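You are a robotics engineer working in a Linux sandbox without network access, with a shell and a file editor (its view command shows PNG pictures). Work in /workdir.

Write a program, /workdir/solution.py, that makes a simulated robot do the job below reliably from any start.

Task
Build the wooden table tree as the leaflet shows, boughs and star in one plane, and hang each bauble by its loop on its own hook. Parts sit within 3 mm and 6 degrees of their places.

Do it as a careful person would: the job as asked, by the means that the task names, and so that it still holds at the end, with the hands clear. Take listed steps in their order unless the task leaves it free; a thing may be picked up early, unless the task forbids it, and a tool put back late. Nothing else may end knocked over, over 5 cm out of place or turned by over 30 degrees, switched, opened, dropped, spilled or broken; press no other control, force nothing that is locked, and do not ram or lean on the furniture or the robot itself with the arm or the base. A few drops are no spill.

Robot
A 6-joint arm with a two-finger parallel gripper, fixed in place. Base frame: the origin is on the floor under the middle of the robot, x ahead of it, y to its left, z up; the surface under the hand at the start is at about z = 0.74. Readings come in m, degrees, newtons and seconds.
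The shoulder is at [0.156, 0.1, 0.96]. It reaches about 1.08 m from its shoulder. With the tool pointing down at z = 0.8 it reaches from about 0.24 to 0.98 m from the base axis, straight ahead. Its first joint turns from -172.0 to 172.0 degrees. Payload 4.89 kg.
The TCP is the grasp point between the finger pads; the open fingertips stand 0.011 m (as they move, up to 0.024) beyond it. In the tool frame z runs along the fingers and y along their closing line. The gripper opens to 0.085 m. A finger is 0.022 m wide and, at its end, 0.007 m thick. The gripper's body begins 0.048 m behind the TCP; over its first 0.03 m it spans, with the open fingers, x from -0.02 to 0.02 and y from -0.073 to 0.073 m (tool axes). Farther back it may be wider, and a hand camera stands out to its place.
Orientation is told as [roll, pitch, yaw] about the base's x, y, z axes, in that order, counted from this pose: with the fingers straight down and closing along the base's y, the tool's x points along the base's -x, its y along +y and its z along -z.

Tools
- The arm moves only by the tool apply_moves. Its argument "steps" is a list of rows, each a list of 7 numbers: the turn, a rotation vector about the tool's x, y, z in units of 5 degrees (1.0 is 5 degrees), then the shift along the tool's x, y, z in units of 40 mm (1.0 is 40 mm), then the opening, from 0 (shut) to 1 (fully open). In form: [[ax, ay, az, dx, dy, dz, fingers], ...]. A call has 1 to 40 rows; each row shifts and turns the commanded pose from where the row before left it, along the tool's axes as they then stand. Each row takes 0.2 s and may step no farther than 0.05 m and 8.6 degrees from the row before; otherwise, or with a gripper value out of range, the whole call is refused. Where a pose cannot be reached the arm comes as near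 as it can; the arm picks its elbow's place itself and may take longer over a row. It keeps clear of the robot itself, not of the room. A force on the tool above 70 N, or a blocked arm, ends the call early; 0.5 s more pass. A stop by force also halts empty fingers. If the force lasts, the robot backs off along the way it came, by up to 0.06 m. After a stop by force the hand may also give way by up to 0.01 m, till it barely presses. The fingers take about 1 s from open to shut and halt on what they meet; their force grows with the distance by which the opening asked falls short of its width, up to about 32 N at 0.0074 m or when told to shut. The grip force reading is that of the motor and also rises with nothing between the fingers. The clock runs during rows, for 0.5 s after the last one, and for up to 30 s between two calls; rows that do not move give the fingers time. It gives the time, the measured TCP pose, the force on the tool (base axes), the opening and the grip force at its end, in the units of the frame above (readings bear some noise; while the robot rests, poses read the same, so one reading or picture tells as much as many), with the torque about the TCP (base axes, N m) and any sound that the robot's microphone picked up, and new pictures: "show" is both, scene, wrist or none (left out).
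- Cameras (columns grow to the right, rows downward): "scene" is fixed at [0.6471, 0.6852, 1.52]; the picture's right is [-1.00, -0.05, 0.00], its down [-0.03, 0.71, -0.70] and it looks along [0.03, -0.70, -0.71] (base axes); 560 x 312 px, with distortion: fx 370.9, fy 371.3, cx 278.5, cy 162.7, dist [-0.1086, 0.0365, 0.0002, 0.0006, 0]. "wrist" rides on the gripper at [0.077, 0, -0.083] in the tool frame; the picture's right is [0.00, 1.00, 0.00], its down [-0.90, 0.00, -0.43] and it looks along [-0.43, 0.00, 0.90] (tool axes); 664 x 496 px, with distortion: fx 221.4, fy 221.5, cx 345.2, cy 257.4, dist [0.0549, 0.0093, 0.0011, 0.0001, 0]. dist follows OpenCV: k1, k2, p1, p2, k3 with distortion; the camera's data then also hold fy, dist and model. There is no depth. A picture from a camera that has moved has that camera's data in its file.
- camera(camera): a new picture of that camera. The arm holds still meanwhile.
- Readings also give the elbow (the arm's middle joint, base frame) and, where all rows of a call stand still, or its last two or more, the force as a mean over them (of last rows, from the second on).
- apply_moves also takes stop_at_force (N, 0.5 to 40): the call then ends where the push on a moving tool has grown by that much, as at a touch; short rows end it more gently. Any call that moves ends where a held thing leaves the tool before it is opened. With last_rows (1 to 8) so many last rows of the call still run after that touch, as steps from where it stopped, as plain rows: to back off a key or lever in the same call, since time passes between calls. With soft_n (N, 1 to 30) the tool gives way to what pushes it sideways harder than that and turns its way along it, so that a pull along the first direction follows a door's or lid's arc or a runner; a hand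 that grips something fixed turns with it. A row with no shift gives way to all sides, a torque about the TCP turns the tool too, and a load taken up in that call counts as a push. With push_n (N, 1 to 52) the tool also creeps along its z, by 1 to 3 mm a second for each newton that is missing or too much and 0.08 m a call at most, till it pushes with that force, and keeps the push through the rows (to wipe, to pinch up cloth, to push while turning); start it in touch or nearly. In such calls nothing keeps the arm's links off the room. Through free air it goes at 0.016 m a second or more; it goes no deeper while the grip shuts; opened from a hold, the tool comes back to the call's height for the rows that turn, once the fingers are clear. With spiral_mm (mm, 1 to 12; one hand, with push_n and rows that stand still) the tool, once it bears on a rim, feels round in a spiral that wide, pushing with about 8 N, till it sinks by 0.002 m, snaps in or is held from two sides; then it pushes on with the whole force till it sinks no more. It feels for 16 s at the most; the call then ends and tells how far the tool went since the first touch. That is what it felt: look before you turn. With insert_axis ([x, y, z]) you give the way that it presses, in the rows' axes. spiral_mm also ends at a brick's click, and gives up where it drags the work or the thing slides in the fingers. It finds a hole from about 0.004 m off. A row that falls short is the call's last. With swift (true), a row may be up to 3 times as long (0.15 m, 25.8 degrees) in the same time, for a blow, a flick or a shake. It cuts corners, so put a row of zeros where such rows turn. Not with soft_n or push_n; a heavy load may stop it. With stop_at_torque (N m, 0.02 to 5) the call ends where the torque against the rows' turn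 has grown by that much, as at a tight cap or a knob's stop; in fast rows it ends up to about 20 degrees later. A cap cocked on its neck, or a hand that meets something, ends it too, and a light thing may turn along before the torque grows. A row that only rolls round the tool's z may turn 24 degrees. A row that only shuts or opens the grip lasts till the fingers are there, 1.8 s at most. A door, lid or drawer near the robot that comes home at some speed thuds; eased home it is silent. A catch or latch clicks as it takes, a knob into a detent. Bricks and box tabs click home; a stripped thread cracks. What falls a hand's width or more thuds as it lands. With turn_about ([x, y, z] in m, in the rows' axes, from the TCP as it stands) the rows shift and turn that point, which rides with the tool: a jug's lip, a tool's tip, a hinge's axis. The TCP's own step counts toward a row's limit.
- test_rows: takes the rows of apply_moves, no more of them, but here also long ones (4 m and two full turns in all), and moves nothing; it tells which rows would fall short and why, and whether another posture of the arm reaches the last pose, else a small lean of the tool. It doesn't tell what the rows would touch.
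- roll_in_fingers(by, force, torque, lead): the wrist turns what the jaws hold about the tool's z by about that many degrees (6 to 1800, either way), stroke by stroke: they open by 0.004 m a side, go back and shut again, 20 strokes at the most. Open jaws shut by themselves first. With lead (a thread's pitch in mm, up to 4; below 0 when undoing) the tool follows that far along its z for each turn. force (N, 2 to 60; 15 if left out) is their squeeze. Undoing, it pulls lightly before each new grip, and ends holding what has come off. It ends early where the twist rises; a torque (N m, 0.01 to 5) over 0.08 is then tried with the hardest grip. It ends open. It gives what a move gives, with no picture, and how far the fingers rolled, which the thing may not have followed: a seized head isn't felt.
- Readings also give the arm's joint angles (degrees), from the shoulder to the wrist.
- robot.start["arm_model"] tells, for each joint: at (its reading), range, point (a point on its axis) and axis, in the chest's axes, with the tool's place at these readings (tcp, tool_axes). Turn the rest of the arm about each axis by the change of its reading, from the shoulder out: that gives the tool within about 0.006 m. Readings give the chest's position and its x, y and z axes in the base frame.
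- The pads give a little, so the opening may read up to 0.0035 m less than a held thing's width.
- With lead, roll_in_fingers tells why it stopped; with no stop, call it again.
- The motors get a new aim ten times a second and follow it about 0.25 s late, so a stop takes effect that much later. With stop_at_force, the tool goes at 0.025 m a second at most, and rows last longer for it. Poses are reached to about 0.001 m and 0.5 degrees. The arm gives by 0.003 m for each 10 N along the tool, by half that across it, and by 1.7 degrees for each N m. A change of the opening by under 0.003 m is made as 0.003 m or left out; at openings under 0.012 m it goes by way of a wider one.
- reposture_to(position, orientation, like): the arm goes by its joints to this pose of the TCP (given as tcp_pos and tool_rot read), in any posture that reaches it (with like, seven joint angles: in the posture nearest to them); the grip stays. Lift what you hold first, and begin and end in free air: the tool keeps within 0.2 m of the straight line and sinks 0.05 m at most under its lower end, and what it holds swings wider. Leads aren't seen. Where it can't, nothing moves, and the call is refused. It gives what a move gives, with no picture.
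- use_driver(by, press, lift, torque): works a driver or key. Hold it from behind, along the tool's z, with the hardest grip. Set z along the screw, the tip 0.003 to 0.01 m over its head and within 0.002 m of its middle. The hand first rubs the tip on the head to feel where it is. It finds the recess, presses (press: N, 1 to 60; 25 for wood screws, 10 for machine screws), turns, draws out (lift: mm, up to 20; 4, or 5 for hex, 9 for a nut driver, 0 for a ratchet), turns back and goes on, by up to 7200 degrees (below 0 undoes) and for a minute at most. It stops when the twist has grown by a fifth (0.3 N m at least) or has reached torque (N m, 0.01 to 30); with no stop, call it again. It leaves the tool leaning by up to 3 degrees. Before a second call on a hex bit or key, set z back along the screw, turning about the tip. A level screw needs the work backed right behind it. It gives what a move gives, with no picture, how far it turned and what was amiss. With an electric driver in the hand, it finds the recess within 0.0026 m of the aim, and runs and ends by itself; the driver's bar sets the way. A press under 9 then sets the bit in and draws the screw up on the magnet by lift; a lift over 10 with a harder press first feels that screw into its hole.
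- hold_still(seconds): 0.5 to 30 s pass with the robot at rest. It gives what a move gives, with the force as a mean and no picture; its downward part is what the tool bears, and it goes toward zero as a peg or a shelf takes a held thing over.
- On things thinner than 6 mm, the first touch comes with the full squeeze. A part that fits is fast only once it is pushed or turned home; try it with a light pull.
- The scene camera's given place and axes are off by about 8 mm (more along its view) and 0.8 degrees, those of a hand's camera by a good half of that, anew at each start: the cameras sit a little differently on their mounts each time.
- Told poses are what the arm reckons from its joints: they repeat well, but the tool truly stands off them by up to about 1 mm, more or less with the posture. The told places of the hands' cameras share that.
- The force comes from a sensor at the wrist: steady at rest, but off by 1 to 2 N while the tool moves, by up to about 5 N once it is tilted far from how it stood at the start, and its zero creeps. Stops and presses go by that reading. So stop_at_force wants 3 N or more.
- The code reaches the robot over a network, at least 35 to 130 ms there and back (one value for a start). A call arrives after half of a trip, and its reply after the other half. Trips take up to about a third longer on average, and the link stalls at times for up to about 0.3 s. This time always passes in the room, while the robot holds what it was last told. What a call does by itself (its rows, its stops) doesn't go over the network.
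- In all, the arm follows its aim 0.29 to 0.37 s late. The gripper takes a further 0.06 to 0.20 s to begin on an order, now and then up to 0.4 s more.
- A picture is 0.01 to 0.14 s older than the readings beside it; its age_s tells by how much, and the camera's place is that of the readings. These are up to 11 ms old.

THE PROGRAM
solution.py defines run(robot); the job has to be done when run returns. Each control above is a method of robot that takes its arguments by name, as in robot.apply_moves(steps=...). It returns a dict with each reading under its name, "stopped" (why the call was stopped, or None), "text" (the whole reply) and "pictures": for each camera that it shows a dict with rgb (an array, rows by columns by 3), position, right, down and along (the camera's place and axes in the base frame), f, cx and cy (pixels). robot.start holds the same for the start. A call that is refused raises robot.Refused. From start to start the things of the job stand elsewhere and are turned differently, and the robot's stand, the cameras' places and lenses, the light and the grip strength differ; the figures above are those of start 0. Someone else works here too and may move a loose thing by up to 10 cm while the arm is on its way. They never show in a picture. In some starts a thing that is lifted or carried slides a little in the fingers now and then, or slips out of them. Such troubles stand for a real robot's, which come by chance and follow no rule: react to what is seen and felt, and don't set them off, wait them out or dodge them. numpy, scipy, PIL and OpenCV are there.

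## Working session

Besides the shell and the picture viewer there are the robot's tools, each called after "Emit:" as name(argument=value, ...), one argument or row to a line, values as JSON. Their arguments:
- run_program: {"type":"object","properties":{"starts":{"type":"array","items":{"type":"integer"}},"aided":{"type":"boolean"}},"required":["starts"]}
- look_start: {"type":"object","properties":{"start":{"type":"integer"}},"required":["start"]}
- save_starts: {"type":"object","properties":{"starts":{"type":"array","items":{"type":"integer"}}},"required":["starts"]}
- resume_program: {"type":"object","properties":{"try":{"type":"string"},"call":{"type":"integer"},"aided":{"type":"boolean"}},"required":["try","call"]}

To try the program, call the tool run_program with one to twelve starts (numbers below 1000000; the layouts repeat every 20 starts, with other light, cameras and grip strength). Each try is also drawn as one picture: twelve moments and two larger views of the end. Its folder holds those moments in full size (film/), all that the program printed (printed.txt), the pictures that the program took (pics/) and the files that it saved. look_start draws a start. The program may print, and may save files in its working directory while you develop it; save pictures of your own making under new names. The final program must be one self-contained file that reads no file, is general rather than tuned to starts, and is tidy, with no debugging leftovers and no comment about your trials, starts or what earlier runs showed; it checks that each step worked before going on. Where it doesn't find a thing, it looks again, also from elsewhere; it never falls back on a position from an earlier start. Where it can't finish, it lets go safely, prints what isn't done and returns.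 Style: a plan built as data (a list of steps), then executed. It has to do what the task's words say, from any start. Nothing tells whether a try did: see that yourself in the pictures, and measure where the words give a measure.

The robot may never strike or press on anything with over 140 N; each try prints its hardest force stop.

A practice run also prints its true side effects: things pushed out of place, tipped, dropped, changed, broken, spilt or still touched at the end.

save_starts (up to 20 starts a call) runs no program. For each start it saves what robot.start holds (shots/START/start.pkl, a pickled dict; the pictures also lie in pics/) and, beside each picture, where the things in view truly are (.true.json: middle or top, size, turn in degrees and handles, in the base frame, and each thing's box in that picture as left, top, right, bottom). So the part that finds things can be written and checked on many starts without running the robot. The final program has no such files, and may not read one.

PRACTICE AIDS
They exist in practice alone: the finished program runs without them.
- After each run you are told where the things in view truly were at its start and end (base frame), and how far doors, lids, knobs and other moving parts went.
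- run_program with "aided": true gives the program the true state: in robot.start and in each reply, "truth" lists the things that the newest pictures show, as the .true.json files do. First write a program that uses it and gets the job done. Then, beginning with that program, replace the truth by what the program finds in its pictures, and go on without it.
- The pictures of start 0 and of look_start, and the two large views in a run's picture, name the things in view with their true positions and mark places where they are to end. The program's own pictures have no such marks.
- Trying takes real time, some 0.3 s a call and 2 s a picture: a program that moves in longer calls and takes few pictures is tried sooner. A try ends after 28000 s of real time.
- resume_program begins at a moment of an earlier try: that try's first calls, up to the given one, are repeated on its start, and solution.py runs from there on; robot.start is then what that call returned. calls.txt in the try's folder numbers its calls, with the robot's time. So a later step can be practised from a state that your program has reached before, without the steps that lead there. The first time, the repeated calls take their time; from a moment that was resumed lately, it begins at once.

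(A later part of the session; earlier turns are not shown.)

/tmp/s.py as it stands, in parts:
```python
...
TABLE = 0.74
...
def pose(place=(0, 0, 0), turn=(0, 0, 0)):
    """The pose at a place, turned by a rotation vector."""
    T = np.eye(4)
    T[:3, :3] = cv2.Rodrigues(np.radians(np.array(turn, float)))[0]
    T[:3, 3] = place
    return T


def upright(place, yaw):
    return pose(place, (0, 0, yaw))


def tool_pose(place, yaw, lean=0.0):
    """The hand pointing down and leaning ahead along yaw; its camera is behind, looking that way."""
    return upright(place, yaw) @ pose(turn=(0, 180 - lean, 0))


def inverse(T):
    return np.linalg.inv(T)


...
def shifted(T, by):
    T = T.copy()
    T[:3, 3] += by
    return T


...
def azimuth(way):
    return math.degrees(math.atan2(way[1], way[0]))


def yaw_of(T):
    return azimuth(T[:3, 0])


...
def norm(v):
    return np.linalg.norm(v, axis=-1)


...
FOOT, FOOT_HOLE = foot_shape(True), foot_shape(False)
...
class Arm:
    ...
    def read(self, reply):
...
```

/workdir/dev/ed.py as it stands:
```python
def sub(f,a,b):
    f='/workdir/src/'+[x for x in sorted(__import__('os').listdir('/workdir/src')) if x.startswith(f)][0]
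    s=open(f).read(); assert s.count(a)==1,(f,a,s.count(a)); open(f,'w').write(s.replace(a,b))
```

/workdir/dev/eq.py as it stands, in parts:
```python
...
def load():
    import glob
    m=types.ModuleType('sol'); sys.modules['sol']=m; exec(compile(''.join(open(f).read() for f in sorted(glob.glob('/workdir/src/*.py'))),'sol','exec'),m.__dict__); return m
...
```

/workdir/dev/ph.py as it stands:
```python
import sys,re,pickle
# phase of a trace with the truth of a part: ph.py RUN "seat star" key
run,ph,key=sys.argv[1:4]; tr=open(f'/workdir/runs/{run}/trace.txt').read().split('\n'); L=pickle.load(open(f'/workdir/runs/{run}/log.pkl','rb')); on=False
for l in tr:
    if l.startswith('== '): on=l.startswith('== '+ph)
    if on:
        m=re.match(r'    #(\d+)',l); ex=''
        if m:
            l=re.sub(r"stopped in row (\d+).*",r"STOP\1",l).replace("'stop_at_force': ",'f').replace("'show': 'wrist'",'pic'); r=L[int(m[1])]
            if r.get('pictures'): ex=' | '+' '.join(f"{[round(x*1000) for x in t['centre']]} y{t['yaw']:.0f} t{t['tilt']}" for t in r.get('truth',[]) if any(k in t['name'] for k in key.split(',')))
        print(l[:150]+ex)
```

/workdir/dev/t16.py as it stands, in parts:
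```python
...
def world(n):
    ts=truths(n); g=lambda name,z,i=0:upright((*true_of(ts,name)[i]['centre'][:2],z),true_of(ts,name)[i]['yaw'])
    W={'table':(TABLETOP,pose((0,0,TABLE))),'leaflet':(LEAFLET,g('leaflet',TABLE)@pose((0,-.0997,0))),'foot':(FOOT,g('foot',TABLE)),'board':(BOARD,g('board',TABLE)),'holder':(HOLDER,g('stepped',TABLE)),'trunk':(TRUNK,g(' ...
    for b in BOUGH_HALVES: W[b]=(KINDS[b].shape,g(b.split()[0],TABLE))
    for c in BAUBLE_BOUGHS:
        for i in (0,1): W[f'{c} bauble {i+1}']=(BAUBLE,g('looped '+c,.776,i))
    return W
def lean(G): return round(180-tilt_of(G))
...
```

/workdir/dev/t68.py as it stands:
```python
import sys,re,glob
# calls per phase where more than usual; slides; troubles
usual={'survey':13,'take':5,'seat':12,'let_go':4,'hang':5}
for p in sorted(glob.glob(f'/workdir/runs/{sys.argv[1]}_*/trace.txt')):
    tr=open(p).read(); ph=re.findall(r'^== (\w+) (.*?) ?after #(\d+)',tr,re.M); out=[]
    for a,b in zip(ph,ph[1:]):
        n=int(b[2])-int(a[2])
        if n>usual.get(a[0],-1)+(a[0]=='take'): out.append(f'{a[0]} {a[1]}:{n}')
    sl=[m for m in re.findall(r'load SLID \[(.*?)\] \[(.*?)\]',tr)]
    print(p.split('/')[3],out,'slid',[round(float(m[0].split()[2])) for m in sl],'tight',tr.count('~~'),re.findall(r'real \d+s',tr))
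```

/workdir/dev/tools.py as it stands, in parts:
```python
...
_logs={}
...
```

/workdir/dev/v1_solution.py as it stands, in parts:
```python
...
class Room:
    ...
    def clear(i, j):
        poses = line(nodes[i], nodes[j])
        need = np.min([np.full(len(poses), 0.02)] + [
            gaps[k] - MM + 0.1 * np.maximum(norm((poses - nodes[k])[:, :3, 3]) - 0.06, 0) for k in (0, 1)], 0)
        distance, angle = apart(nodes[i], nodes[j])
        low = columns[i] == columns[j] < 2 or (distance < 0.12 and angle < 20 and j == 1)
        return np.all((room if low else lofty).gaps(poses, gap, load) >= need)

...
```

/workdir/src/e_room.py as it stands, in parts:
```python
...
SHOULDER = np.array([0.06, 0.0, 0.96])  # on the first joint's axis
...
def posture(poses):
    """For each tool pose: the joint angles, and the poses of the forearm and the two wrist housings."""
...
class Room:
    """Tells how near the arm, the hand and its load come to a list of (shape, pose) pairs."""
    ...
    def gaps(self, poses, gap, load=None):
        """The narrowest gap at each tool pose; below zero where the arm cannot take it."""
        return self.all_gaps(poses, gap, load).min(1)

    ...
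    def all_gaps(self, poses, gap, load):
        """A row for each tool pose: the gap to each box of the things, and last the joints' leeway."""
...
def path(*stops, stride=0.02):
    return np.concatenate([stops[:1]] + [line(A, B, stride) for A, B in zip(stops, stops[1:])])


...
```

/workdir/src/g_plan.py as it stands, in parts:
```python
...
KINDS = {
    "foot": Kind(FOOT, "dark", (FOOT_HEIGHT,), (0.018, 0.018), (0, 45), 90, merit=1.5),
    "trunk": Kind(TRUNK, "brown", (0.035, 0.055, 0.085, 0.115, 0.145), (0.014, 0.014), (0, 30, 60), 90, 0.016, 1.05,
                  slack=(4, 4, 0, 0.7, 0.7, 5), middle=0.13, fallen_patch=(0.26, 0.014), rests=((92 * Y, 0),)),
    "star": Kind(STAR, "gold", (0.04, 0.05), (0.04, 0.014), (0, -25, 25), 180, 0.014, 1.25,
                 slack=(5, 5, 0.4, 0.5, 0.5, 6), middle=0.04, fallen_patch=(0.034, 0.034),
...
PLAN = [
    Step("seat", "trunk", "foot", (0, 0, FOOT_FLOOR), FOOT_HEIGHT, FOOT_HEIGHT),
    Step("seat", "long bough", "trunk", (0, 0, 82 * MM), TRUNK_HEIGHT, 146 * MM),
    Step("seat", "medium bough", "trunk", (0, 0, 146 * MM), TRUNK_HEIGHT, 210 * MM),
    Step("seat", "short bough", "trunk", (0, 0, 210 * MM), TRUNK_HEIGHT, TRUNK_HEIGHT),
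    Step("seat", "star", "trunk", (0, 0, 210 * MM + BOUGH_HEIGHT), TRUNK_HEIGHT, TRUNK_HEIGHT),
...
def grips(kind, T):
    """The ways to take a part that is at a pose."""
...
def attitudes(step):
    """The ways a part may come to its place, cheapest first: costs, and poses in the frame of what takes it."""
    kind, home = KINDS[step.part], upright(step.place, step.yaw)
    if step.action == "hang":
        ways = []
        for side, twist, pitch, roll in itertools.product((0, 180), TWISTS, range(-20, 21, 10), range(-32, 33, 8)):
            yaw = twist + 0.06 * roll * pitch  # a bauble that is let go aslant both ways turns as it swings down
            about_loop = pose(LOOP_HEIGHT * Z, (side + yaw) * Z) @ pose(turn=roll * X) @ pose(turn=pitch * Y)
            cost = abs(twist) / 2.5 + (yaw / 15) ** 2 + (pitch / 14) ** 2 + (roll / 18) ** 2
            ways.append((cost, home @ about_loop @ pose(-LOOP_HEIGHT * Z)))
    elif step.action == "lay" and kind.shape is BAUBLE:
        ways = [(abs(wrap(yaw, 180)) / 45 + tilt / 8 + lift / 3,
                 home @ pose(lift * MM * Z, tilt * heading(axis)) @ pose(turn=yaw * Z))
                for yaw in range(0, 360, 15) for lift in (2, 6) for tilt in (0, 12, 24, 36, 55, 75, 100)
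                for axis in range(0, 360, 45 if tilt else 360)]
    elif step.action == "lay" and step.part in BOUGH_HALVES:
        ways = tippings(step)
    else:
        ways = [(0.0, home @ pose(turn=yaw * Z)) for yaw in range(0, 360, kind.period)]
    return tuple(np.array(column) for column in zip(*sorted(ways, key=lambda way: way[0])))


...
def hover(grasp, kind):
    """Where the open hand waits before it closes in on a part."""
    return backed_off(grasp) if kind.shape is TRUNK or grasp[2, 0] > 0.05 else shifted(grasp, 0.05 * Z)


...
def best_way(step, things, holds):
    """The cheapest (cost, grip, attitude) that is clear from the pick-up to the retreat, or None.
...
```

Emit:
run_program(
  starts=[168,169,170,171,172,173,174,175,176,177,178,179],
  aided=true,
)

```text
start 168: the program ran to its end; ended at 589 s after 187 calls; force stops 0; side effects: none; picture: runs/039_start168/film.png
truly, at the start (base frame, m): round tree foot middle [0.647, -0.014, 0.758], turned -138.0 degrees; stepped tree trunk middle [0.945, -0.034, 0.878], turned -142.0 degrees; tree star middle [0.488, -0.224, 0.802], turned -145.0 degrees; long fir bough middle [0.859, 0.256, 0.757], turned -52.0 degrees; looped red bauble middle [0.411, -0.062, 0.785], turned -145.0 degrees; looped red bauble middle [0.362, -0.097, 0.785], turned -145.0 degrees; medium fir bough middle [0.83, 0.171, 0.757], turned -55.0 degrees; looped silver bauble middle [0.443, -0.108, 0.785], turned -145.0 degrees; looped silver bauble middle [0.394, -0.142, 0.785], turned -145.0 degrees; short fir bough middle [0.692, 0.141, 0.757], turned -58.0 degrees; looped blue bauble middle [0.475, -0.154, 0.785], turned -145.0 degrees; looped blue bauble middle [0.426, -0.188, 0.785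], turned -145.0 degrees; tree leaflet middle [0.746, -0.241, 0.873], turned -128.0 degrees; dimpled bauble board middle [0.435, -0.149, 0.753], turned -145.0 degrees
truly, at the end (base frame, m): round tree foot middle [0.647, -0.014, 0.758], turned -138.0 degrees; stepped tree trunk middle [0.647, -0.014, 0.879], turned -48.0 degrees; tree star middle [0.647, -0.015, 1.026], turned -137.0 degrees; long fir bough middle [0.648, -0.015, 0.845], turned 42.0 degrees; looped red bauble middle [0.554, -0.098, 0.81], turned 41.0 degrees; looped red bauble middle [0.74, 0.069, 0.81], turned -145.0 degrees; medium fir bough middle [0.647, -0.015, 0.909], turned 42.0 degrees; looped silver bauble middle [0.578, -0.076, 0.874], turned -138.0 degrees; looped silver bauble middle [0.717, 0.047, 0.874], turned -139.0 degrees; short fir bough middle [0.647, -0.015, 0.973], turned 42.0 degrees; looped blue bauble middle [0.602, -0.055, 0.938], turned -140.0 degrees; looped blue bauble middle [0.693, 0.025, 0.938], turned 43.0 degrees; dimpled bauble board middle [0.436, -0.15, 0.753], turned -145.0 degrees; tree leaflet middle [0.746, -0.241, 0.873], turned -128.0 degrees
The tree is built and its baubles hang.

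start 169: the program ran to its end; ended at 593 s after 191 calls; force stops 0; side effects: none; picture: runs/039_start169/film.png
truly, at the start (base frame, m): round tree foot middle [0.633, -0.119, 0.758], turned -68.0 degrees; stepped tree trunk middle [0.822, -0.041, 0.878], turned -130.0 degrees; tree star middle [0.539, -0.307, 0.802], turned -137.0 degrees; long fir bough middle [0.893, 0.156, 0.757], turned -38.0 degrees; looped red bauble middle [0.44, -0.158, 0.785], turned -137.0 degrees; looped red bauble middle [0.396, -0.199, 0.785], turned -137.0 degrees; medium fir bough middle [0.813, 0.114, 0.757], turned -29.0 degrees; looped silver bauble middle [0.478, -0.199, 0.785], turned -137.0 degrees; looped silver bauble middle [0.435, -0.24, 0.785], turned -137.0 degrees; short fir bough middle [0.581, 0.084, 0.757], turned 29.0 degrees; looped blue bauble middle [0.517, -0.24, 0.785], turned -137.0 degrees; looped blue bauble middle [0.473, -0.281, 0.785], turned -137.0 degrees; trunk holder block middle [0.822, -0.041, 0.755], turned -130.0 degrees; capless gold bauble middle [0.878, 0.411, 0.782], turned -135.0 degrees; capless gold bauble middle [0.922, 0.367, 0.782], turned -135.0 degrees
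truly, at the end (base frame, m): round tree foot middle [0.633, -0.119, 0.758], turned -68.0 degrees; stepped tree trunk middle [0.633, -0.119, 0.879], turned -69.0 degrees; tree star middle [0.633, -0.119, 1.026], turned -159.0 degrees; long fir bough middle [0.633, -0.118, 0.845], turned 21.0 degrees; looped red bauble middle [0.516, -0.163, 0.81], turned -159.0 degrees; looped red bauble middle [0.749, -0.074, 0.81], turned 16.0 degrees; medium fir bough middle [0.633, -0.119, 0.909], turned 21.0 degrees; looped silver bauble middle [0.546, -0.152, 0.874], turned -159.0 degrees; looped silver bauble middle [0.72, -0.086, 0.874], turned 21.0 degrees; short fir bough middle [0.633, -0.119, 0.973], turned 21.0 degrees; looped blue bauble middle [0.69, -0.097, 0.938], turned 20.0 degrees; looped blue bauble middle [0.576, -0.14, 0.938], turned -160.0 degrees; trunk holder block middle [0.822, -0.041, 0.755], turned -130.0 degrees; dimpled bauble board middle [0.476, -0.241, 0.753], turned -137.0 degrees; tree leaflet middle [0.796, -0.291, 0.873], turned -135.0 degrees
The tree is built and its baubles hang.

start 170: the program ran to its end; ended at 587 s after 194 calls; force stops 0; side effects: none; picture: runs/039_start170/film.png
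truly, at the start (base frame, m): round tree foot middle [0.553, -0.127, 0.758], turned -51.0 degrees; stepped tree trunk middle [0.899, -0.095, 0.878], turned -107.0 degrees; tree star middle [0.453, -0.309, 0.802], turned -135.0 degrees; long fir bough middle [0.965, 0.091, 0.757], turned -46.0 degrees; looped red bauble middle [0.348, -0.163, 0.785], turned -135.0 degrees; looped red bauble middle [0.306, -0.206, 0.785], turned -135.0 degrees; medium fir bough middle [0.782, 0.116, 0.757], turned 164.0 degrees; looped silver bauble middle [0.388, -0.203, 0.785], turned -135.0 degrees; looped silver bauble middle [0.346, -0.245, 0.785], turned -135.0 degrees; short fir bough middle [0.715, 0.008, 0.757], turned -36.0 degrees; looped blue bauble middle [0.428, -0.242, 0.785], turned -135.0 degrees; looped blue bauble middle [0.385, -0.285, 0.785], turned -135.0 degrees; dimpled bauble board middle [0.387, -0.244, 0.753], turned -135.0 degrees; tree leaflet middle [0.737, -0.367, 0.873], turned -139.0 degrees; trunk holder block middle [0.899, -0.095, 0.755], turned -107.0 degrees
truly, at the end (base frame, m): round tree foot middle [0.552, -0.128, 0.758], turned -52.0 degrees; stepped tree trunk middle [0.553, -0.127, 0.879], turned -141.0 degrees; tree star middle [0.553, -0.128, 1.026], turned -142.0 degrees; long fir bough middle [0.553, -0.128, 0.845], turned 40.0 degrees; looped red bauble middle [0.457, -0.207, 0.81], turned -141.0 degrees; looped red bauble middle [0.649, -0.048, 0.81], turned 37.0 degrees; medium fir bough middle [0.553, -0.127, 0.909], turned -141.0 degrees; looped silver bauble middle [0.48, -0.186, 0.874], turned -142.0 degrees; looped silver bauble middle [0.625, -0.069, 0.874], turned 38.0 degrees; short fir bough middle [0.552, -0.127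, 0.973], turned -141.0 degrees; looped blue bauble middle [0.6, -0.09, 0.938], turned 38.0 degrees; looped blue bauble middle [0.504, -0.166, 0.938], turned -141.0 degrees; dimpled bauble board middle [0.388, -0.244, 0.753], turned -135.0 degrees
The tree is built and its baubles hang.

start 171: the program ran to its end; ended at 554 s after 187 calls; force stops 0; side effects: none; picture: runs/039_start171/film.png
truly, at the start (base frame, m): round tree foot middle [0.653, -0.21, 0.758], turned 177.0 degrees; stepped tree trunk middle [0.888, -0.113, 0.878], turned -172.0 degrees; tree star middle [0.526, -0.384, 0.802], turned -137.0 degrees; long fir bough middle [0.942, 0.04, 0.757], turned -55.0 degrees; looped red bauble middle [0.427, -0.234, 0.785], turned -137.0 degrees; looped red bauble middle [0.384, -0.275, 0.785], turned -137.0 degrees; medium fir bough middle [0.761, 0.075, 0.757], turned -45.0 degrees; looped silver bauble middle [0.466, -0.275, 0.785], turned -137.0 degrees; looped silver bauble middle [0.422, -0.316, 0.785], turned -137.0 degrees; short fir bough middle [0.696, 0.013, 0.757], turned 168.0 degrees; looped blue bauble middle [0.504, -0.316, 0.785], turned -137.0 degrees; looped blue bauble middle [0.46, -0.357, 0.785], turned -137.0 degrees
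truly, at the end (base frame, m): round tree foot middle [0.653, -0.21, 0.758], turned 176.0 degrees; stepped tree trunk middle [0.653, -0.21, 0.879], turned 176.0 degrees; tree star middle [0.653, -0.21, 1.026], turned 85.0 degrees; long fir bough middle [0.654, -0.21, 0.845], turned -94.0 degrees; looped red bauble middle [0.661, -0.086, 0.81], turned 87.0 degrees; looped red bauble middle [0.646, -0.335, 0.81], turned -95.0 degrees; medium fir bough middle [0.654, -0.21, 0.909], turned -94.0 degrees; looped silver bauble middle [0.66, -0.117, 0.875], turned 87.0 degrees; looped silver bauble middle [0.647, -0.302, 0.875], turned -93.0 degrees; short fir bough middle [0.654, -0.21, 0.973], turned 86.0 degrees; looped blue bauble middle [0.658, -0.149, 0.938], turned 85.0 degrees; looped blue bauble middle [0.65, -0.271, 0.938], turned -93.0 degrees; dimpled bauble board middle [0.464, -0.318, 0.753], turned -137.0 degrees; tree leaflet middle [0.774, -0.431, 0.873], turned -136.0 degrees
The tree is built and its baubles hang.

start 172: the program ran to its end; ended at 544 s after 191 calls; force stops 0; side effects: none; picture: runs/039_start172/film.png
truly, at the start (base frame, m): round tree foot middle [0.652, -0.094, 0.758], turned -167.0 degrees; stepped tree trunk middle [0.952, -0.072, 0.878], turned -163.0 degrees; tree star middle [0.582, -0.317, 0.802], turned -119.0 degrees; long fir bough middle [0.898, 0.166, 0.757], turned -30.0 degrees; looped red bauble middle [0.442, -0.204, 0.785], turned -119.0 degrees; looped red bauble middle [0.412, -0.257, 0.785], turned -119.0 degrees; medium fir bough middle [0.863, 0.092, 0.757], turned -45.0 degrees; looped silver bauble middle [0.491, -0.232, 0.785], turned -119.0 degrees; looped silver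 bauble middle [0.461, -0.284, 0.785], turned -119.0 degrees; short fir bough middle [0.722, 0.077, 0.757], turned -37.0 degrees; looped blue bauble middle [0.539, -0.259, 0.785], turned -119.0 degrees; looped blue bauble middle [0.51, -0.311, 0.785], turned -119.0 degrees
truly, at the end (base frame, m): round tree foot middle [0.652, -0.094, 0.758], turned -168.0 degrees; stepped tree trunk middle [0.652, -0.094, 0.879], turned -168.0 degrees; tree star middle [0.652, -0.094, 1.026], turned -80.0 degrees; long fir bough middle [0.653, -0.095, 0.845], turned -78.0 degrees; looped red bauble middle [0.627, 0.028, 0.81], turned 102.0 degrees; looped red bauble middle [0.678, -0.217, 0.81], turned 95.0 degrees; medium fir bough middle [0.652, -0.095, 0.909], turned -79.0 degrees; looped silver bauble middle [0.634, -0.003, 0.874], turned 102.0 degrees; looped silver bauble middle [0.67, -0.186, 0.874], turned 102.0 degrees; short fir bough middle [0.652, -0.094, 0.973], turned -79.0 degrees; looped blue bauble middle [0.641, -0.035, 0.938], turned 100.0 degrees; looped blue bauble middle [0.664, -0.154, 0.938], turned 100.0 degrees; dimpled bauble board middle [0.501, -0.272, 0.753], turned -119.0 degrees; tree leaflet middle [0.799, -0.363, 0.873], turned -132.0 degrees
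Setback: the red bauble 2's loop is off the line of its hook.
The tree is built and its baubles hang.

start 173: the program ran to its end; ended at 582 s after 185 calls; force stops 0; side effects: none; picture: runs/039_start173/film.png
truly, at the start (base frame, m): round tree foot middle [0.273, -0.504, 0.758], turned -162.0 degrees; stepped tree trunk middle [0.474, -0.698, 0.878], turned -168.0 degrees; tree star middle [0.054, -0.553, 0.802], turned 180.0 degrees; long fir bough middle [0.576, -0.542, 0.757], turned 97.0 degrees; looped red bauble middle [0.084, -0.376, 0.785], turned 180.0 degrees; looped red bauble middle [0.024, -0.376, 0.785], turned 180.0 degrees; medium fir bough middle [0.506, -0.512, 0.757], turned -95.0 degrees; looped silver bauble middle [0.084, -0.432, 0.785], turned 180.0 degrees; looped silver bauble middle [0.024, -0.432, 0.785], turned 180.0 degrees; short fir bough middle [0.424, -0.469, 0.757], turned -102.0 degrees; looped blue bauble middle [0.084, -0.488, 0.785], turned 180.0 degrees; looped blue bauble middle [0.024, -0.488, 0.785], turned 180.0 degrees
truly, at the end (base frame, m): round tree foot middle [0.273, -0.503, 0.758], turned -162.0 degrees; stepped tree trunk middle [0.273, -0.504, 0.879], turned -162.0 degrees; tree star middle [0.273, -0.503, 1.026], turned 18.0 degrees; long fir bough middle [0.273, -0.503, 0.845], turned -162.0 degrees; looped red bauble middle [0.154, -0.541, 0.81], turned 18.0 degrees; looped red bauble middle [0.392, -0.466, 0.81], turned -162.0 degrees; medium fir bough middle [0.273, -0.504, 0.909], turned 17.0 degrees; looped silver bauble middle [0.184, -0.531, 0.874], turned 19.0 degrees; looped silver bauble middle [0.361, -0.476, 0.874], turned -163.0 degrees; short fir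 bough middle [0.273, -0.503, 0.973], turned 18.0 degrees; looped blue bauble middle [0.215, -0.522, 0.938], turned 18.0 degrees; looped blue bauble middle [0.331, -0.485, 0.938], turned -163.0 degrees; dimpled bauble board middle [0.054, -0.461, 0.753], turned 180.0 degrees; tree leaflet middle [0.166, -0.782, 0.873], turned 177.0 degrees
The tree is built and its baubles hang.

start 174: the program ran to its end; ended at 550 s after 185 calls; force stops 0; side effects: none; picture: runs/039_start174/film.png
truly, at the start (base frame, m): round tree foot middle [0.586, -0.226, 0.758], turned -111.0 degrees; stepped tree trunk middle [0.835, -0.095, 0.878], turned -132.0 degrees; tree star middle [0.428, -0.386, 0.802], turned -134.0 degrees; long fir bough middle [0.842, 0.131, 0.757], turned -34.0 degrees; looped red bauble middle [0.322, -0.241, 0.785], turned -134.0 degrees; looped red bauble middle [0.28, -0.284, 0.785], turned -134.0 degrees; medium fir bough middle [0.717, 0.094, 0.757], turned 115.0 degrees; looped silver bauble middle [0.362, -0.281, 0.785], turned -134.0 degrees; looped silver bauble middle [0.32, -0.324, 0.785], turned -134.0 degrees; short fir bough middle [0.655, -0.083, 0.757], turned -43.0 degrees; looped blue bauble middle [0.402, -0.32, 0.785], turned -134.0 degrees; looped blue bauble middle [0.36, -0.363, 0.785], turned -134.0 degrees
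truly, at the end (base frame, m): round tree foot middle [0.586, -0.226, 0.758], turned -111.0 degrees; stepped tree trunk middle [0.586, -0.226, 0.879], turned -110.0 degrees; tree star middle [0.586, -0.226, 1.026], turned -110.0 degrees; long fir bough middle [0.586, -0.226, 0.845], turned -110.0 degrees; looped red bauble middle [0.629, -0.109, 0.81], turned 71.0 degrees; looped red bauble middle [0.542, -0.343, 0.81], turned 70.0 degrees; medium fir bough middle [0.585, -0.226, 0.909], turned 70.0 degrees; looped silver bauble middle [0.617, -0.139, 0.874], turned 69.0 degrees; looped silver bauble middle [0.553, -0.314, 0.874], turned 70.0 degrees; short fir bough middle [0.586, -0.226, 0.973], turned -111.0 degrees; looped blue bauble middle [0.607, -0.169, 0.938], turned 69.0 degrees; looped blue bauble middle [0.564, -0.283, 0.938], turned 69.0 degrees; dimpled bauble board middle [0.362, -0.323, 0.753], turned -134.0 degrees; tree leaflet middle [0.761, -0.397, 0.873], turned -135.0 degrees
The tree is built and its baubles hang.

start 175: the program ran to its end; ended at 624 s after 197 calls; force stops 0; side effects: none; picture: runs/039_start175/film.png
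truly, at the start (base frame, m): round tree foot middle [0.542, -0.163, 0.758], turned -33.0 degrees; stepped tree trunk middle [0.854, -0.099, 0.878], turned -107.0 degrees; tree star middle [0.505, -0.425, 0.802], turned -135.0 degrees; long fir bough middle [0.848, 0.062, 0.757], turned 130.0 degrees; looped red bauble middle [0.401, -0.279, 0.785], turned -135.0 degrees; looped red bauble middle [0.358, -0.321, 0.785], turned -135.0 degrees; medium fir bough middle [0.729, 0.044, 0.757], turned 122.0 degrees; looped silver bauble middle [0.44, -0.318, 0.785], turned -135.0 degrees; looped silver bauble middle [0.398, -0.361, 0.785], turned -135.0 degrees; short fir bough middle [0.69, -0.103, 0.757], turned 142.0 degrees; looped blue bauble middle [0.48, -0.358, 0.785], turned -135.0 degrees; looped blue bauble middle [0.437, -0.4, 0.785], turned -135.0 degrees; dimpled bauble board middle [0.44, -0.36, 0.753], turned -135.0 degrees
truly, at the end (base frame, m): round tree foot middle [0.541, -0.164, 0.758], turned -33.0 degrees; stepped tree trunk middle [0.542, -0.164, 0.879], turned -123.0 degrees; tree star middle [0.542, -0.164, 1.026], turned -123.0 degrees; long fir bough middle [0.542, -0.164, 0.845], turned -123.0 degrees; looped red bauble middle [0.473, -0.268, 0.81], turned -124.0 degrees; looped red bauble middle [0.61, -0.059, 0.81], turned -127.0 degrees; medium fir bough middle [0.542, -0.164, 0.909], turned -123.0 degrees; looped silver bauble middle [0.49, -0.241, 0.874], turned -123.0 degrees; looped silver bauble middle [0.592, -0.085, 0.874], turned 57.0 degrees; short fir bough middle [0.542, -0.164, 0.973], turned 57.0 degrees; looped blue bauble middle [0.575, -0.113, 0.938], turned 57.0 degrees; looped blue bauble middle [0.508, -0.215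, 0.938], turned -124.0 degrees
The tree is built and its baubles hang.

start 176: the program ran to its end; ended at 550 s after 185 calls; force stops 0; side effects: none; picture: runs/039_start176/film.png
truly, at the start (base frame, m): round tree foot middle [0.657, -0.023, 0.758], turned 145.0 degrees; stepped tree trunk middle [0.876, 0.04, 0.878], turned -141.0 degrees; tree star middle [0.548, -0.283, 0.802], turned -157.0 degrees; long fir bough middle [0.999, 0.208, 0.757], turned 137.0 degrees; looped red bauble middle [0.505, -0.109, 0.785], turned -157.0 degrees; looped red bauble middle [0.45, -0.133, 0.785], turned -157.0 degrees; medium fir bough middle [0.875, 0.204, 0.757], turned -43.0 degrees; looped silver bauble middle [0.527, -0.16, 0.785], turned -157.0 degrees; looped silver bauble middle [0.472, -0.184, 0.785], turned -157.0 degrees; short fir bough middle [0.726, 0.144, 0.757], turned -39.0 degrees; looped blue bauble middle [0.55, -0.212, 0.785], turned -157.0 degrees; looped blue bauble middle [0.495, -0.235, 0.785], turned -157.0 degrees; dimpled bauble board middle [0.511, -0.199, 0.753], turned -157.0 degrees; tree leaflet middle [0.832, -0.255, 0.873], turned -135.0 degrees
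truly, at the end (base frame, m): round tree foot middle [0.657, -0.023, 0.758], turned 145.0 degrees; stepped tree trunk middle [0.657, -0.023, 0.879], turned 145.0 degrees; tree star middle [0.657, -0.024, 1.026], turned -124.0 degrees; long fir bough middle [0.657, -0.023, 0.845], turned -125.0 degrees; looped red bauble middle [0.586, -0.126, 0.81], turned -125.0 degrees; looped red bauble middle [0.728, 0.08, 0.81], turned 56.0 degrees; medium fir bough middle [0.657, -0.023, 0.909], turned 55.0 degrees; looped silver bauble middle [0.604, -0.1, 0.874], turned -125.0 degrees; looped silver bauble middle [0.71, 0.053, 0.874], turned 55.0 degrees; short fir bough middle [0.657, -0.023, 0.973], turned 56.0 degrees; looped blue bauble middle [0.623, -0.074, 0.938], turned -125.0 degrees; looped blue bauble middle [0.692, 0.027, 0.938], turned 55.0 degrees; dimpled bauble board middle [0.511, -0.199, 0.753], turned -157.0 degrees; trunk holder block middle [0.876, 0.04, 0.755], turned -141.0 degrees; tree leaflet middle [0.832, -0.255, 0.873], turned -135.0 degrees
The tree is built and its baubles hang.

start 177: the program ran to its end; ended at 565 s after 185 calls; force stops 0; side effects: none; picture: runs/039_start177/film.png
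truly, at the start (base frame, m): round tree foot middle [0.629, -0.006, 0.758], turned -78.0 degrees; stepped tree trunk middle [0.777, 0.176, 0.878], turned -87.0 degrees; tree star middle [0.723, -0.198, 0.802], turned -73.0 degrees; long fir bough middle [0.67, 0.347, 0.757], turned -11.0 degrees; looped red bauble middle [0.545, -0.222, 0.785], turned -73.0 degrees; looped red bauble middle [0.563, -0.279, 0.785], turned -73.0 degrees; medium fir bough middle [0.606, 0.253, 0.757], turned 5.0 degrees; looped silver bauble middle [0.599, -0.205, 0.785], turned -73.0 degrees; looped silver bauble middle [0.616, -0.263, 0.785], turned -73.0 degrees; short fir bough middle [0.576, 0.179, 0.757], turned 178.0 degrees; looped blue bauble middle [0.652, -0.189, 0.785], turned -73.0 degrees; looped blue bauble middle [0.67, -0.246, 0.785], turned -73.0 degrees; trunk holder block middle [0.777, 0.176, 0.755], turned -87.0 degrees
truly, at the end (base frame, m): round tree foot middle [0.629, -0.006, 0.758], turned -78.0 degrees; stepped tree trunk middle [0.629, -0.006, 0.879], turned -79.0 degrees; tree star middle [0.629, -0.006, 1.026], turned 100.0 degrees; long fir bough middle [0.629, -0.006, 0.845], turned -80.0 degrees; looped red bauble middle [0.607, 0.117, 0.81], turned -78.0 degrees; looped red bauble middle [0.651, -0.129, 0.81], turned 101.0 degrees; medium fir bough middle [0.629, -0.006, 0.909], turned -79.0 degrees; looped silver bauble middle [0.646, -0.098, 0.874], turned 102.0 degrees; looped silver bauble middle [0.612, 0.086, 0.874], turned -79.0 degrees; short fir bough middle [0.629, -0.006, 0.973], turned 101.0 degrees; looped blue bauble middle [0.618, 0.054, 0.938], turned 101.0 degrees; looped blue bauble middle [0.641, -0.066, 0.938], turned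 -79.0 degrees; dimpled bauble board middle [0.635, -0.225, 0.753], turned -73.0 degrees; trunk holder block middle [0.777, 0.176, 0.755], turned -87.0 degrees
The tree is built and its baubles hang.

start 178: the program ran to its end; ended at 618 s after 192 calls; force stops 0; side effects: none; picture: runs/039_start178/film.png
truly, at the start (base frame, m): round tree foot middle [0.603, -0.197, 0.758], turned -47.0 degrees; stepped tree trunk middle [0.772, -0.113, 0.878], turned -155.0 degrees; tree star middle [0.494, -0.421, 0.802], turned -135.0 degrees; long fir bough middle [0.877, 0.019, 0.757], turned -51.0 degrees; looped red bauble middle [0.389, -0.275, 0.785], turned -135.0 degrees; looped red bauble middle [0.347, -0.318, 0.785], turned -135.0 degrees; medium fir bough middle [0.751, 0.052, 0.757], turned -45.0 degrees; looped silver bauble middle [0.429, -0.315, 0.785], turned -135.0 degrees; looped silver bauble middle [0.387, -0.357, 0.785], turned -135.0 degrees; short fir bough middle [0.583, 0.028, 0.757], turned 99.0 degrees; looped blue bauble middle [0.469, -0.354, 0.785], turned -135.0 degrees; looped blue bauble middle [0.426, -0.397, 0.785], turned -135.0 degrees; trunk holder block middle [0.772, -0.113, 0.755], turned -155.0 degrees
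truly, at the end (base frame, m): round tree foot middle [0.603, -0.197, 0.758], turned -47.0 degrees; stepped tree trunk middle [0.603, -0.197, 0.879], turned 133.0 degrees; tree star middle [0.603, -0.197, 1.026], turned -137.0 degrees; long fir bough middle [0.603, -0.197, 0.845], turned 43.0 degrees; looped red bauble middle [0.512, -0.283, 0.81], turned -136.0 degrees; looped red bauble middle [0.694, -0.111, 0.81], turned -135.0 degrees; medium fir bough middle [0.603, -0.197, 0.909], turned 43.0 degrees; looped silver bauble middle [0.536, -0.261, 0.874], turned -136.0 degrees; looped silver bauble middle [0.671, -0.133, 0.874], turned -137.0 degrees; short fir bough middle [0.603, -0.197, 0.973], turned -137.0 degrees; looped blue bauble middle [0.559, -0.239, 0.938], turned -134.0 degrees; looped blue bauble middle [0.647, -0.155, 0.938], turned 45.0 degrees; trunk holder block middle [0.772, -0.113, 0.755], turned -155.0 degrees; dimpled bauble board middle [0.429, -0.357, 0.753], turned -135.0 degrees; tree leaflet middle [0.761, -0.397, 0.873], turned -135.0 degrees
The tree is built and its baubles hang.

start 179: the program ran to its end; ended at 573 s after 191 calls; force stops 0; side effects: none; picture: runs/039_start179/film.png
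truly, at the start (base frame, m): round tree foot middle [0.541, -0.544, 0.758], turned 24.0 degrees; stepped tree trunk middle [0.747, -0.42, 0.878], turned -125.0 degrees; tree star middle [0.428, -0.724, 0.802], turned -134.0 degrees; long fir bough middle [0.869, -0.279, 0.757], turned -60.0 degrees; looped red bauble middle [0.322, -0.579, 0.785], turned -134.0 degrees; looped red bauble middle [0.28, -0.622, 0.785], turned -134.0 degrees; medium fir bough middle [0.769, -0.325, 0.757], turned -42.0 degrees; looped silver bauble middle [0.362, -0.618, 0.785], turned -134.0 degrees; looped silver bauble middle [0.321, -0.661, 0.785], turned -134.0 degrees; short fir bough middle [0.584, -0.323, 0.757], turned 172.0 degrees; looped blue bauble middle [0.403, -0.657, 0.785], turned -134.0 degrees; looped blue bauble middle [0.361, -0.7, 0.785], turned -134.0 degrees; capless gold bauble middle [0.807, -0.013, 0.782], turned -135.0 degrees; capless gold bauble middle [0.851, -0.057, 0.782], turned -135.0 degrees; capless red bauble middle [0.858, 0.038, 0.782], turned -135.0 degrees
truly, at the end (base frame, m): round tree foot middle [0.541, -0.544, 0.758], turned 24.0 degrees; stepped tree trunk middle [0.542, -0.544, 0.879], turned -157.0 degrees; tree star middle [0.542, -0.544, 1.026], turned 23.0 degrees; long fir bough middle [0.542, -0.544, 0.845], turned 23.0 degrees; looped red bauble middle [0.427, -0.594, 0.81], turned 23.0 degrees; looped red bauble middle [0.657, -0.494, 0.81], turned -157.0 degrees; medium fir bough middle [0.542, -0.544, 0.909], turned 23.0 degrees; looped silver bauble middle [0.456, -0.581, 0.874], turned -159.0 degrees; looped silver bauble middle [0.627, -0.507, 0.874], turned -161.0 degrees; short fir bough middle [0.542, -0.544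, 0.973], turned -157.0 degrees; looped blue bauble middle [0.486, -0.569, 0.938], turned -157.0 degrees; looped blue bauble middle [0.598, -0.52, 0.938], turned 23.0 degrees; trunk holder block middle [0.747, -0.42, 0.755], turned -125.0 degrees; tree leaflet middle [0.67, -0.738, 0.873], turned -136.0 degrees; dimpled bauble board middle [0.362, -0.66, 0.753], turned -134.0 degrees
The tree is built and its baubles hang.
```

```bash
cd /workdir; python3 dev/t66.py 039; python3 dev/t68.py 039 | cut -c1-260; python3 dev/ph.py 039_start172 "hang red bauble 2" red | grep -v " fit" | cut -c1-220;  python3 dev/ph.py 039_start168 "hang red bauble 2" red | grep -v " fit" | cut -c1-220
```

```text
72 twist pct [1. 1. 2. 4. 7.] tilt [1. 2. 5.]
('039_start168', 'red', '2', 0.89, array([ -5.,   8., -10.]), -6.0, 12, -7.0, -7.0, 2)
('039_start172', 'red', '2', 2.25, array([ -8.,   8., -10.]), -10.0, 13, -7.0, -7.0, 0)
roll 0 64 rms twist 1.1
roll 8 3 rms twist 5.7
roll 16 4 rms twist 3.7
roll 24 1 rms twist 1.0
039_start168 ['hang blue bauble 2:6'] slid [] tight 0 ['real 1056s']
039_start169 ['hang red bauble 2:6', 'hang silver bauble 2:6'] slid [5, 2] tight 0 ['real 1075s']
039_start170 ['seat trunk:13', 'hang red bauble 2:6', 'hang silver bauble 2:6'] slid [] tight 0 ['real 977s']
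039_start171 ['seat trunk:13'] slid [] tight 0 ['real 1015s']
039_start172 ['hang red bauble 2:7'] slid [-3, 4, 4, 4] tight 2 ['real 933s']
039_start173 ['hang blue bauble 1:6'] slid [] tight 1 ['real 984s']
039_start174 [] slid [] tight 0 ['real 989s']
039_start175 ['follow long bough:12', 'hang silver bauble 2:6'] slid [-2, 3] tight 0 ['real 1045s']
039_start176 [] slid [] tight 0 ['real 981s']
039_start177 [] slid [] tight 0 ['real 941s']
039_start178 ['follow long bough:8', 'seek red bauble 2:3'] slid [] tight 0 ['real 1088s']
039_start179 ['follow medium bough:8', 'hang blue bauble 2:6'] slid [] tight 0 ['real 1006s']
== hang red bauble 2 after #126
  way hang red bauble 2 cost 0.08 lean 25 grip [-3.61 -0.02 19.32] att [0. 0. 0.] 0.0s
    #127 t=355.8 39r {pic} [ 610.9 -264.5  894.5] F[-1.0, 0.9, 0.1] gap 0.0281    | [628, 28, 810] y102 t0 [611, -261, 886] y102 t6
    #128 t=357.6 5r {pic} [ 727.9 -241.9  895.1] F[-1.1, 0.6, -0.8] gap 0.0281    | [628, 28, 810] y102 t0 [728, -239, 886] y101 t6
  load  [ 0.18 -0.16  1.24] [5.63 0.15 0.15]
  way hang red bauble 2 cost 0.08 lean 26 grip [-3.84  1.92 17.97] att [0. 0. 0.] 0.0s
    #129 t=360.9 10r {pic} [ 681.9 -249.9  833.6] F[-0.7, 0.7, -0.3] gap 0.0281    | [628, 28, 810] y102 t0 [683, -247, 825] y101 t0
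  load  [-0.33 -0.3   0.  ] [-0.23  0.09  0.13]
    #130 t=364.8 15r {f3.5, pic} [ 675.5 -218.1  825.7] F[-0.5, 0.6, -0.3] gap 0.0276    | [627, 28, 810] y102 t0 [677, -217, 821] y101 t1
  load SLID [-1.72  0.33  3.8 ] [0.94 0.18 0.03]
    #131 t=366.2 3r  [ 675.5 -218.1  825.7] F[-0.3, 0.5, -0.4] gap 0.0276   
    #132 t=369.1 11r  [ 682.1 -249.7  833.3] F[-0.5, 0.7, -0.4] gap 0.0276   
!! hang: the red bauble 2's loop is off the line of its hook
    #133 t=370.4 3r  [ 682.  -249.5  833.2] F[-0.5, 0.6, -0.6] gap 0.0276   
  way hang red bauble 2 cost 0.08 lean 26 grip [-1.85  2.05 14.13] att [0. 0. 0.] 0.0s
== hang red bauble 2 after #133
  way hang red bauble 2 cost 0.08 lean 26 grip [-1.85  2.05 14.13] att [0. 0. 0.] 0.0s
    #134 t=372.6 7r {pic} [ 607.2 -262.7  880.8] F[-0.2, 0.4, -0.7] gap 0.0276    | [627, 28, 810] y102 t1 [608, -264, 881] y101 t0
    #135 t=375.0 8r {pic} [ 754.1 -246.2  924.3] F[-1.2, 0.5, -0.7] gap 0.0276    | [627, 28, 810] y102 t1 [755, -247, 924] y101 t0
  load SLID [-1.14  0.54  3.83] [-0.54  0.4  -0.06]
  way hang red bauble 2 cost 2.25 lean 27 grip [-0.79  1.41 10.31] att [  7.29 -10.51  -8.47] 0.1s
    #136 t=378.7 12r {pic} [ 681.6 -244.8  825.8] F[-1.0, 0.4, 0.6] gap 0.0276    | [627, 28, 810] y102 t1 [683, -246, 825] y93 t13
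  load  [-0.49  0.18  0.18] [-0.51  0.11 -0.02]
    #137 t=382.6 15r {f3.5, pic} [ 674.8 -211.   818.3] F[-1.0, 0.4, 0.0] gap 0.0276    | [627, 28, 810] y102 t1 [676, -212, 818] y92 t13
  load  [-0.27  0.34 -0.17] [ 0.9   0.05 -0.16]
    #138 t=384.1 3r {f3.5} [ 674.  -211.2  813.7] F[-1.0, 0.3, 0.1] gap 0.0276   
== hang red bauble 2 after #126
  way hang red bauble 2 cost 0.28 lean 40 grip [-7.71 -2.94 17.5 ] att [8. 0. 0.] 0.0s
    #127 t=409.3 22r {pic} [807.7  73.1 899.8] F[-2.1, -1.5, 0.1] gap 0.0279    | [554, -98, 810] y41 t2 [804, 66, 892] y-138 t11
    #128 t=411.2 5r {pic} [728.4 115.  886. ] F[-1.4, -1.8, -0.6] gap 0.0279    | [554, -98, 810] y41 t2 [725, 108, 879] y-138 t12
  load  [-0.03  0.25  0.96] [ 3.05  0.16 -0.24]
  way hang red bauble 2 cost 0.89 lean 39 grip [-7.71 -2.34 16.66] att [  7.56 -10.31  -5.48] 0.0s
    #129 t=414.7 11r {pic} [768.   93.3 831.4] F[-2.4, -1.8, -0.9] gap 0.0279    | [554, -98, 810] y41 t2 [763, 86, 825] y-144 t12
  load  [-0.22  0.1  -0.32] [0.32 0.   0.5 ]
    #130 t=418.6 15r {f3.5, pic} [743.3  71.2 823.7] F[-1.7, -1.7, -1.0] gap 0.0279    | [554, -98, 810] y41 t2 [738, 64, 817] y-144 t12
  load  [-0.12 -0.01  0.1 ] [ 0.05  0.04 -0.22]
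    #131 t=420.3 3r {f3.5} [743.4  71.4 819.4] F[-2.3, -2.4, -0.3] gap 0.0279   
```

```bash
cd /workdir && python3 dev/t66.py 022 023 024 027 028 034 035 036 038 039 | head -1; python3 - <<'E'
import pickle,numpy as np,collections
R=pickle.load(open('/tmp/tw.pkl','rb')); G=collections.defaultdict(list)
for run,c,n,cost,e,before,bt,a0,a1,t in R:
    y,r,p=e; s=1 if n=='1' else -1
    # mirror to hook +x (rotate by 180: roll,pitch flip) and to roll>=0 (mirror y: roll,yaw flip)
    r,p=r*s,p*s; m=-1 if r<0 else 1
    if abs(r)>1 or abs(p)>1 or abs(y)>1: G[(round(r*m),round(p))].append((round(y*m),round(a1*m)))
for k in sorted(G):
    v=np.array(G[k]); d=v[:,1]-v[:,0]; print(k,len(v),'end-yaw mean',d.mean().round(1),'sd',d.std().round(1),G[k] if len(v)<12 else '')
E
```

```text
584 twist pct [ 1.  2.  4.  5. 82.] tilt [1. 2. 6.]
(0, -10) 2 end-yaw mean 2.0 sd 3.0 [(0, -1), (0, 5)]
(0, 0) 4 end-yaw mean -2.0 sd 1.2 [(12, 10), (12, 8), (-12, -13), (-12, -13)]
(0, 10) 14 end-yaw mean -1.4 sd 2.3 
(8, -10) 3 end-yaw mean 5.3 sd 3.8 [(0, 8), (0, 8), (0, 0)]
(8, 0) 54 end-yaw mean -0.4 sd 2.3 
(8, 10) 9 end-yaw mean -1.4 sd 3.5 [(0, 3), (0, -4), (0, 0), (0, -7), (5, 1), (0, 3), (12, 7), (5, 7), (8, 7)]
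(16, -20) 1 end-yaw mean 16.0 sd 0.0 [(-22, -6)]
(16, -10) 1 end-yaw mean 5.0 sd 0.0 [(5, 10)]
(16, 0) 7 end-yaw mean -1.0 sd 3.7 [(0, -2), (0, -3), (0, -2), (0, 6), (0, -5), (0, 3), (0, -4)]
(16, 10) 3 end-yaw mean -6.7 sd 3.9 [(0, -3), (10, 5), (10, -2)]
(24, 0) 6 end-yaw mean -0.8 sd 3.1 [(0, 0), (0, 0), (0, -2), (-3, 0), (10, 3), (0, 1)]
(24, 10) 3 end-yaw mean -37.0 sd 35.5 [(12, -4), (5, -82), (14, 6)]
(32, 0) 1 end-yaw mean -11.0 sd 0.0 [(0, -11)]
(32, 10) 1 end-yaw mean -17.0 sd 0.0 [(12, -5)]
(32, 20) 1 end-yaw mean -27.0 sd 0.0 [(-12, -39)]
```

```bash
cd /workdir && python3 - <<'E'
import pickle
for r in pickle.load(open('/tmp/tw.pkl','rb')):
    if abs(r[8])>10: print(r)
E
grep -n "~~" runs/039_start17[23]/trace.txt | cut -c1-200; awk '/== let_go red bauble 2/,/== take silver bauble 1/' runs/039_start178/trace.txt | cut -c1-200
```

```text
('022_start41', 'red', '1', 0.79, array([-12.,  -8.,  -0.]), -13.0, 12, -14.0, -14.0, 0)
('027_start81', 'red', '1', 0.77, array([12., -8.,  0.]), 14.0, 8, 14.0, 14.0, 2)
('027_start81', 'silver', '2', 0.65, array([-12.,   0.,   0.]), -12.0, 0, -13.0, -13.0, 2)
('027_start83', 'red', '2', 5.86, array([ 12.,  32., -20.]), 0.0, 36, 39.0, 39.0, 1)
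('027_start85', 'red', '1', 0.56, array([-12.,   0.,   0.]), -13.0, 2, -13.0, -13.0, 0)
('028_start103', 'red', '1', 0.0, array([-0.,  0.,  0.]), -1.0, 1, 0.0, 78.0, 1)
('028_start103', 'red', '2', 2.78, array([ -5.,  24., -10.]), -10.0, 26, 4.0, 82.0, 2)
('035_start142', 'red', '2', 3.24, array([ 0., 32., -0.]), 0.0, 32, 11.0, 11.0, 3)
runs/039_start172/trace.txt:2:~~ tight #1 [('joints', -10, -27)] 25
runs/039_start172/trace.txt:4:~~ tight #2 [('joints', -28, -28)] 84
runs/039_start173/trace.txt:156:~~ tight #74 [('long bough', 16, -2)] 12
== let_go red bauble 2 after #135
    #136 t=433.3 2r  [ 697.3 -114.5  819.5] F[-1.0, -0.7, -3.6] gap 0.042   
    #137 t=435.7 8r {'show': 'wrist'} [726.5 -87.3 864.9] F[-1.0, -0.6, -3.3] gap 0.042   
  fit89 BAUBLE v1 sup 0.50 moved [ 0.73  1.65 -0.83] [ 2.59 -2.16 -0.48] -> [ 694.78 -112.69  800.96] yaw -136.93 up [-0.13  3.44]
== seek red bauble 2 after #137
    #138 t=441.0 22r {'show': 'wrist'} [683.2 -91.6 968.3] F[-0.3, 0.6, 0.1] gap 0.042   
    #139 t=444.4 13r {'show': 'wrist'} [ 715.1 -115.4  967.9] F[0.1, 1.0, 0.4] gap 0.042   
    #140 t=449.1 19r {'show': 'wrist'} [698.6 -88.  968. ] F[-0.6, 0.0, -1.5] gap 0.042   
  fit90 BAUBLE v3 sup 0.65 moved [-1.63 -0.4   0.01] [0.26 4.3  0.57] -> [ 695.8  -111.35  801.8 ] yaw 154.19 up [-3.66  2.2 ]
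  way hang silver bauble 1 cost 0.22 lean 30 grip [ 4.89  0.   18.03] att [0. 0. 0.] 0.1s
== take silver bauble 1 after #140
```

```bash
cd /workdir && python3 - <<'E'
exec(open('dev/ed.py').read())
sub('g_', "twist + 0.06 * roll * pitch", "twist + 0.045 * roll * pitch")
E
cat > dev/t75.py <<'E'
exec(open('/workdir/dev/t16.py').read().split("if __name__")[0])
WS=[world(n) for n in range(20)]; _logs.clear()
def mixed(seed):
    rng=np.random.default_rng(seed); i,j=rng.integers(20,size=2)
    def frame(W):
        L=W['leaflet'][1]; c=np.mean([W[k][1][:3,3] for k in('foot','board','holder','medium bough')],0); c[2]=TABLE
        return upright(c,azimuth(W['holder'][1][:3,3]+W['medium bough'][1][:3,3]-2*W['board'][1][:3,3]))
    M=frame(WS[i])@inverse(frame(WS[j])); W={k:(s,T if k=='table' else M@T) for k,(s,T) in WS[j].items()}
    W['foot']=(FOOT,W['foot'][1]@pose(turn=rng.uniform(0,90)*Z)); r=pose(turn=rng.uniform(-20,20)*Z)
    for k in('trunk','holder'): W[k]=(W[k][0],W[k][1]@r)
    return i,j,W
if __name__=='__main__':
  for seed in range(int(sys.argv[1]),int(sys.argv[2]),2):
    i,j,W0=mixed(seed); best=None; t0=time.time()
    for plane in (0,90):
        W=dict(W0); out=''; tot=0
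        for s in PLAN:
            k=KINDS[s.part]; w=best_way(s,W,grips(k,W[s.part][1])); tot+=100 if w is None else w[0]**2
            out+=f' [{s.part}]' if w is None else f' {w[0]:.1f}'
            W[s.part]=(k.shape,W[s.onto][1]@upright(s.place,plane if s.part=='trunk' else 0))
        if best is None or tot<best[0]: best=(tot,out)
        if tot<25: break
    print(seed,i,j,best[1],f'{time.time()-t0:.0f}s',flush=True)
E
(timeout 570 python3 dev/t75.py 0 200 > /tmp/m0.txt 2>&1 &); timeout 570 python3 dev/t75.py 1 200 > /tmp/m1.txt 2>&1; cat /tmp/m0.txt /tmp/m1.txt | wc -l; grep -h '\[' /tmp/m0.txt /tmp/m1.txt; tail -2 /tmp/m0.txt
```

```text
171
81 1 8  [trunk] 0.8 0.5 0.1 0.1 0.3 0.8 0.3 0.5 0.2 0.2 17s
178 11 15  0.0 0.7 0.5 0.2 0.0 1.6 0.4 1.6 0.2 1.6 0.2 3s
180 4 11  0.0 0.8 0.5 0.1 0.1 0.2 0.2 0.2 0.2 0.2 0.2 2s
```

```bash
cd /workdir && cat > /tmp/q.py <<'E'
exec(open('/workdir/dev/t75.py').read().split("if __name__=='__main__':\n  for seed")[0])
i,j,W=mixed(81)
for k in('trunk','foot','leaflet','board'): print(k,sp(W[k][1]),norm((W[k][1][:3,3]-SHOULDER)[:2]))
print('max trunk reach in layouts',max(norm((w['trunk'][1][:3,3]-SHOULDER)[:2]) for w in WS))
room=Room([t for n,t in W.items() if n!='trunk'],1.0); k=KINDS['trunk']
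for g in grips(k,W['trunk'][1]):
    G=W['trunk'][1]@g.tool; print(lean(g.tool),round(yaw_of(G)),(room.gaps(path(hover(G,k),G),.036).min()*1000).round(1),(room.gaps(path(G,shifted(G,.05*Z)),.016).min()*1000).round(1),posture(G[None])[0].round(0))
E
python3 /tmp/q.py
```

```text
trunk [890.94  30.71 745.  ] yaw -118.86 up [0. 0.] 0.8315076357733152
foot [592.63  16.   740.  ] yaw -112.29 up [0. 0.] 0.5328726688213883
leaflet [ 632.15 -146.13  740.  ] yaw -121.34 up [0. 0.] 0.590511272081489
board [ 397.61 -141.69  740.  ] yaw -138.34 up [0. 0.] 0.36613875519201067
max trunk reach in layouts 0.8949011118553825
48 61 -140.0 -140.0 [[  3.  82.   0.  52. 129. 133.]]
48 151 -1.8 -1.8 [[ -1.  50.  86. 180. 110.  19.]]
48 -119 -93.0 -93.0 [[-20.  50.  76. 135.  43. -77.]]
48 -29 -207.7 -174.3 [[ -11.   82.    0.   35.   77. -168.]]
56 61 -140.0 -140.0 [[  4.  83.   0.  44. 134. 140.]]
56 151 -2.0 -2.0 [[ -1.  53.  87. 192. 113.  17.]]
56 -119 -98.9 -98.9 [[-21.  52.  77. 140.  35. -77.]]
56 -29 -211.0 -196.2 [[ -11.   83.    0.   28.   76. -170.]]
64 61 -140.0 -140.0 [[  5.  85.   0.  36. 138. 147.]]
64 151 -2.2 -2.2 [[  0.  57.  86. 204. 116.  14.]]
64 -119 -100.4 -100.4 [[-23.  54.  78. 145.  27. -76.]]
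64 -29 -212.8 -212.8 [[ -12.   84.    0.   21.   75. -172.]]
```

```bash
cd /workdir && cat >> /tmp/q.py <<'E'
names=[(n,b) for n,t in W.items() if n!='trunk' for b in range(len(t[0].bulk))]+['joints']
for l in (32,40,48,56):
  for h in (.1,.115,.13):
    G=W['trunk'][1]@pose(turn=270*Z)@tool_pose((0,0,h),0,l); g=room.all_gaps(path(hover(G,k),G),.036,None).min(0); print(l,h,names[g.argmin()],(g.min()*1000).round(1))
E
python3 /tmp/q.py | tail -12
```

```text
32 0.1 ('leaflet', 2) -147.5
32 0.115 ('leaflet', 2) -147.5
32 0.13 ('leaflet', 2) -147.5
40 0.1 ('leaflet', 2) -185.8
40 0.115 ('leaflet', 2) -185.8
40 0.13 ('leaflet', 2) -185.8
48 0.1 ('leaflet', 2) -207.7
48 0.115 ('leaflet', 2) -207.7
48 0.13 ('leaflet', 2) -207.7
56 0.1 ('leaflet', 2) -211.0
56 0.115 ('leaflet', 2) -211.0
56 0.13 ('leaflet', 2) -211.0
```

```bash
cd /workdir && cat src/*.py > solution.py && cp solution.py backup/v8.py && grep -nE "truth|pickle|open\(|trial|earlier" solution.py; awk 'length>120' solution.py | wc -l
```

```text
0
```

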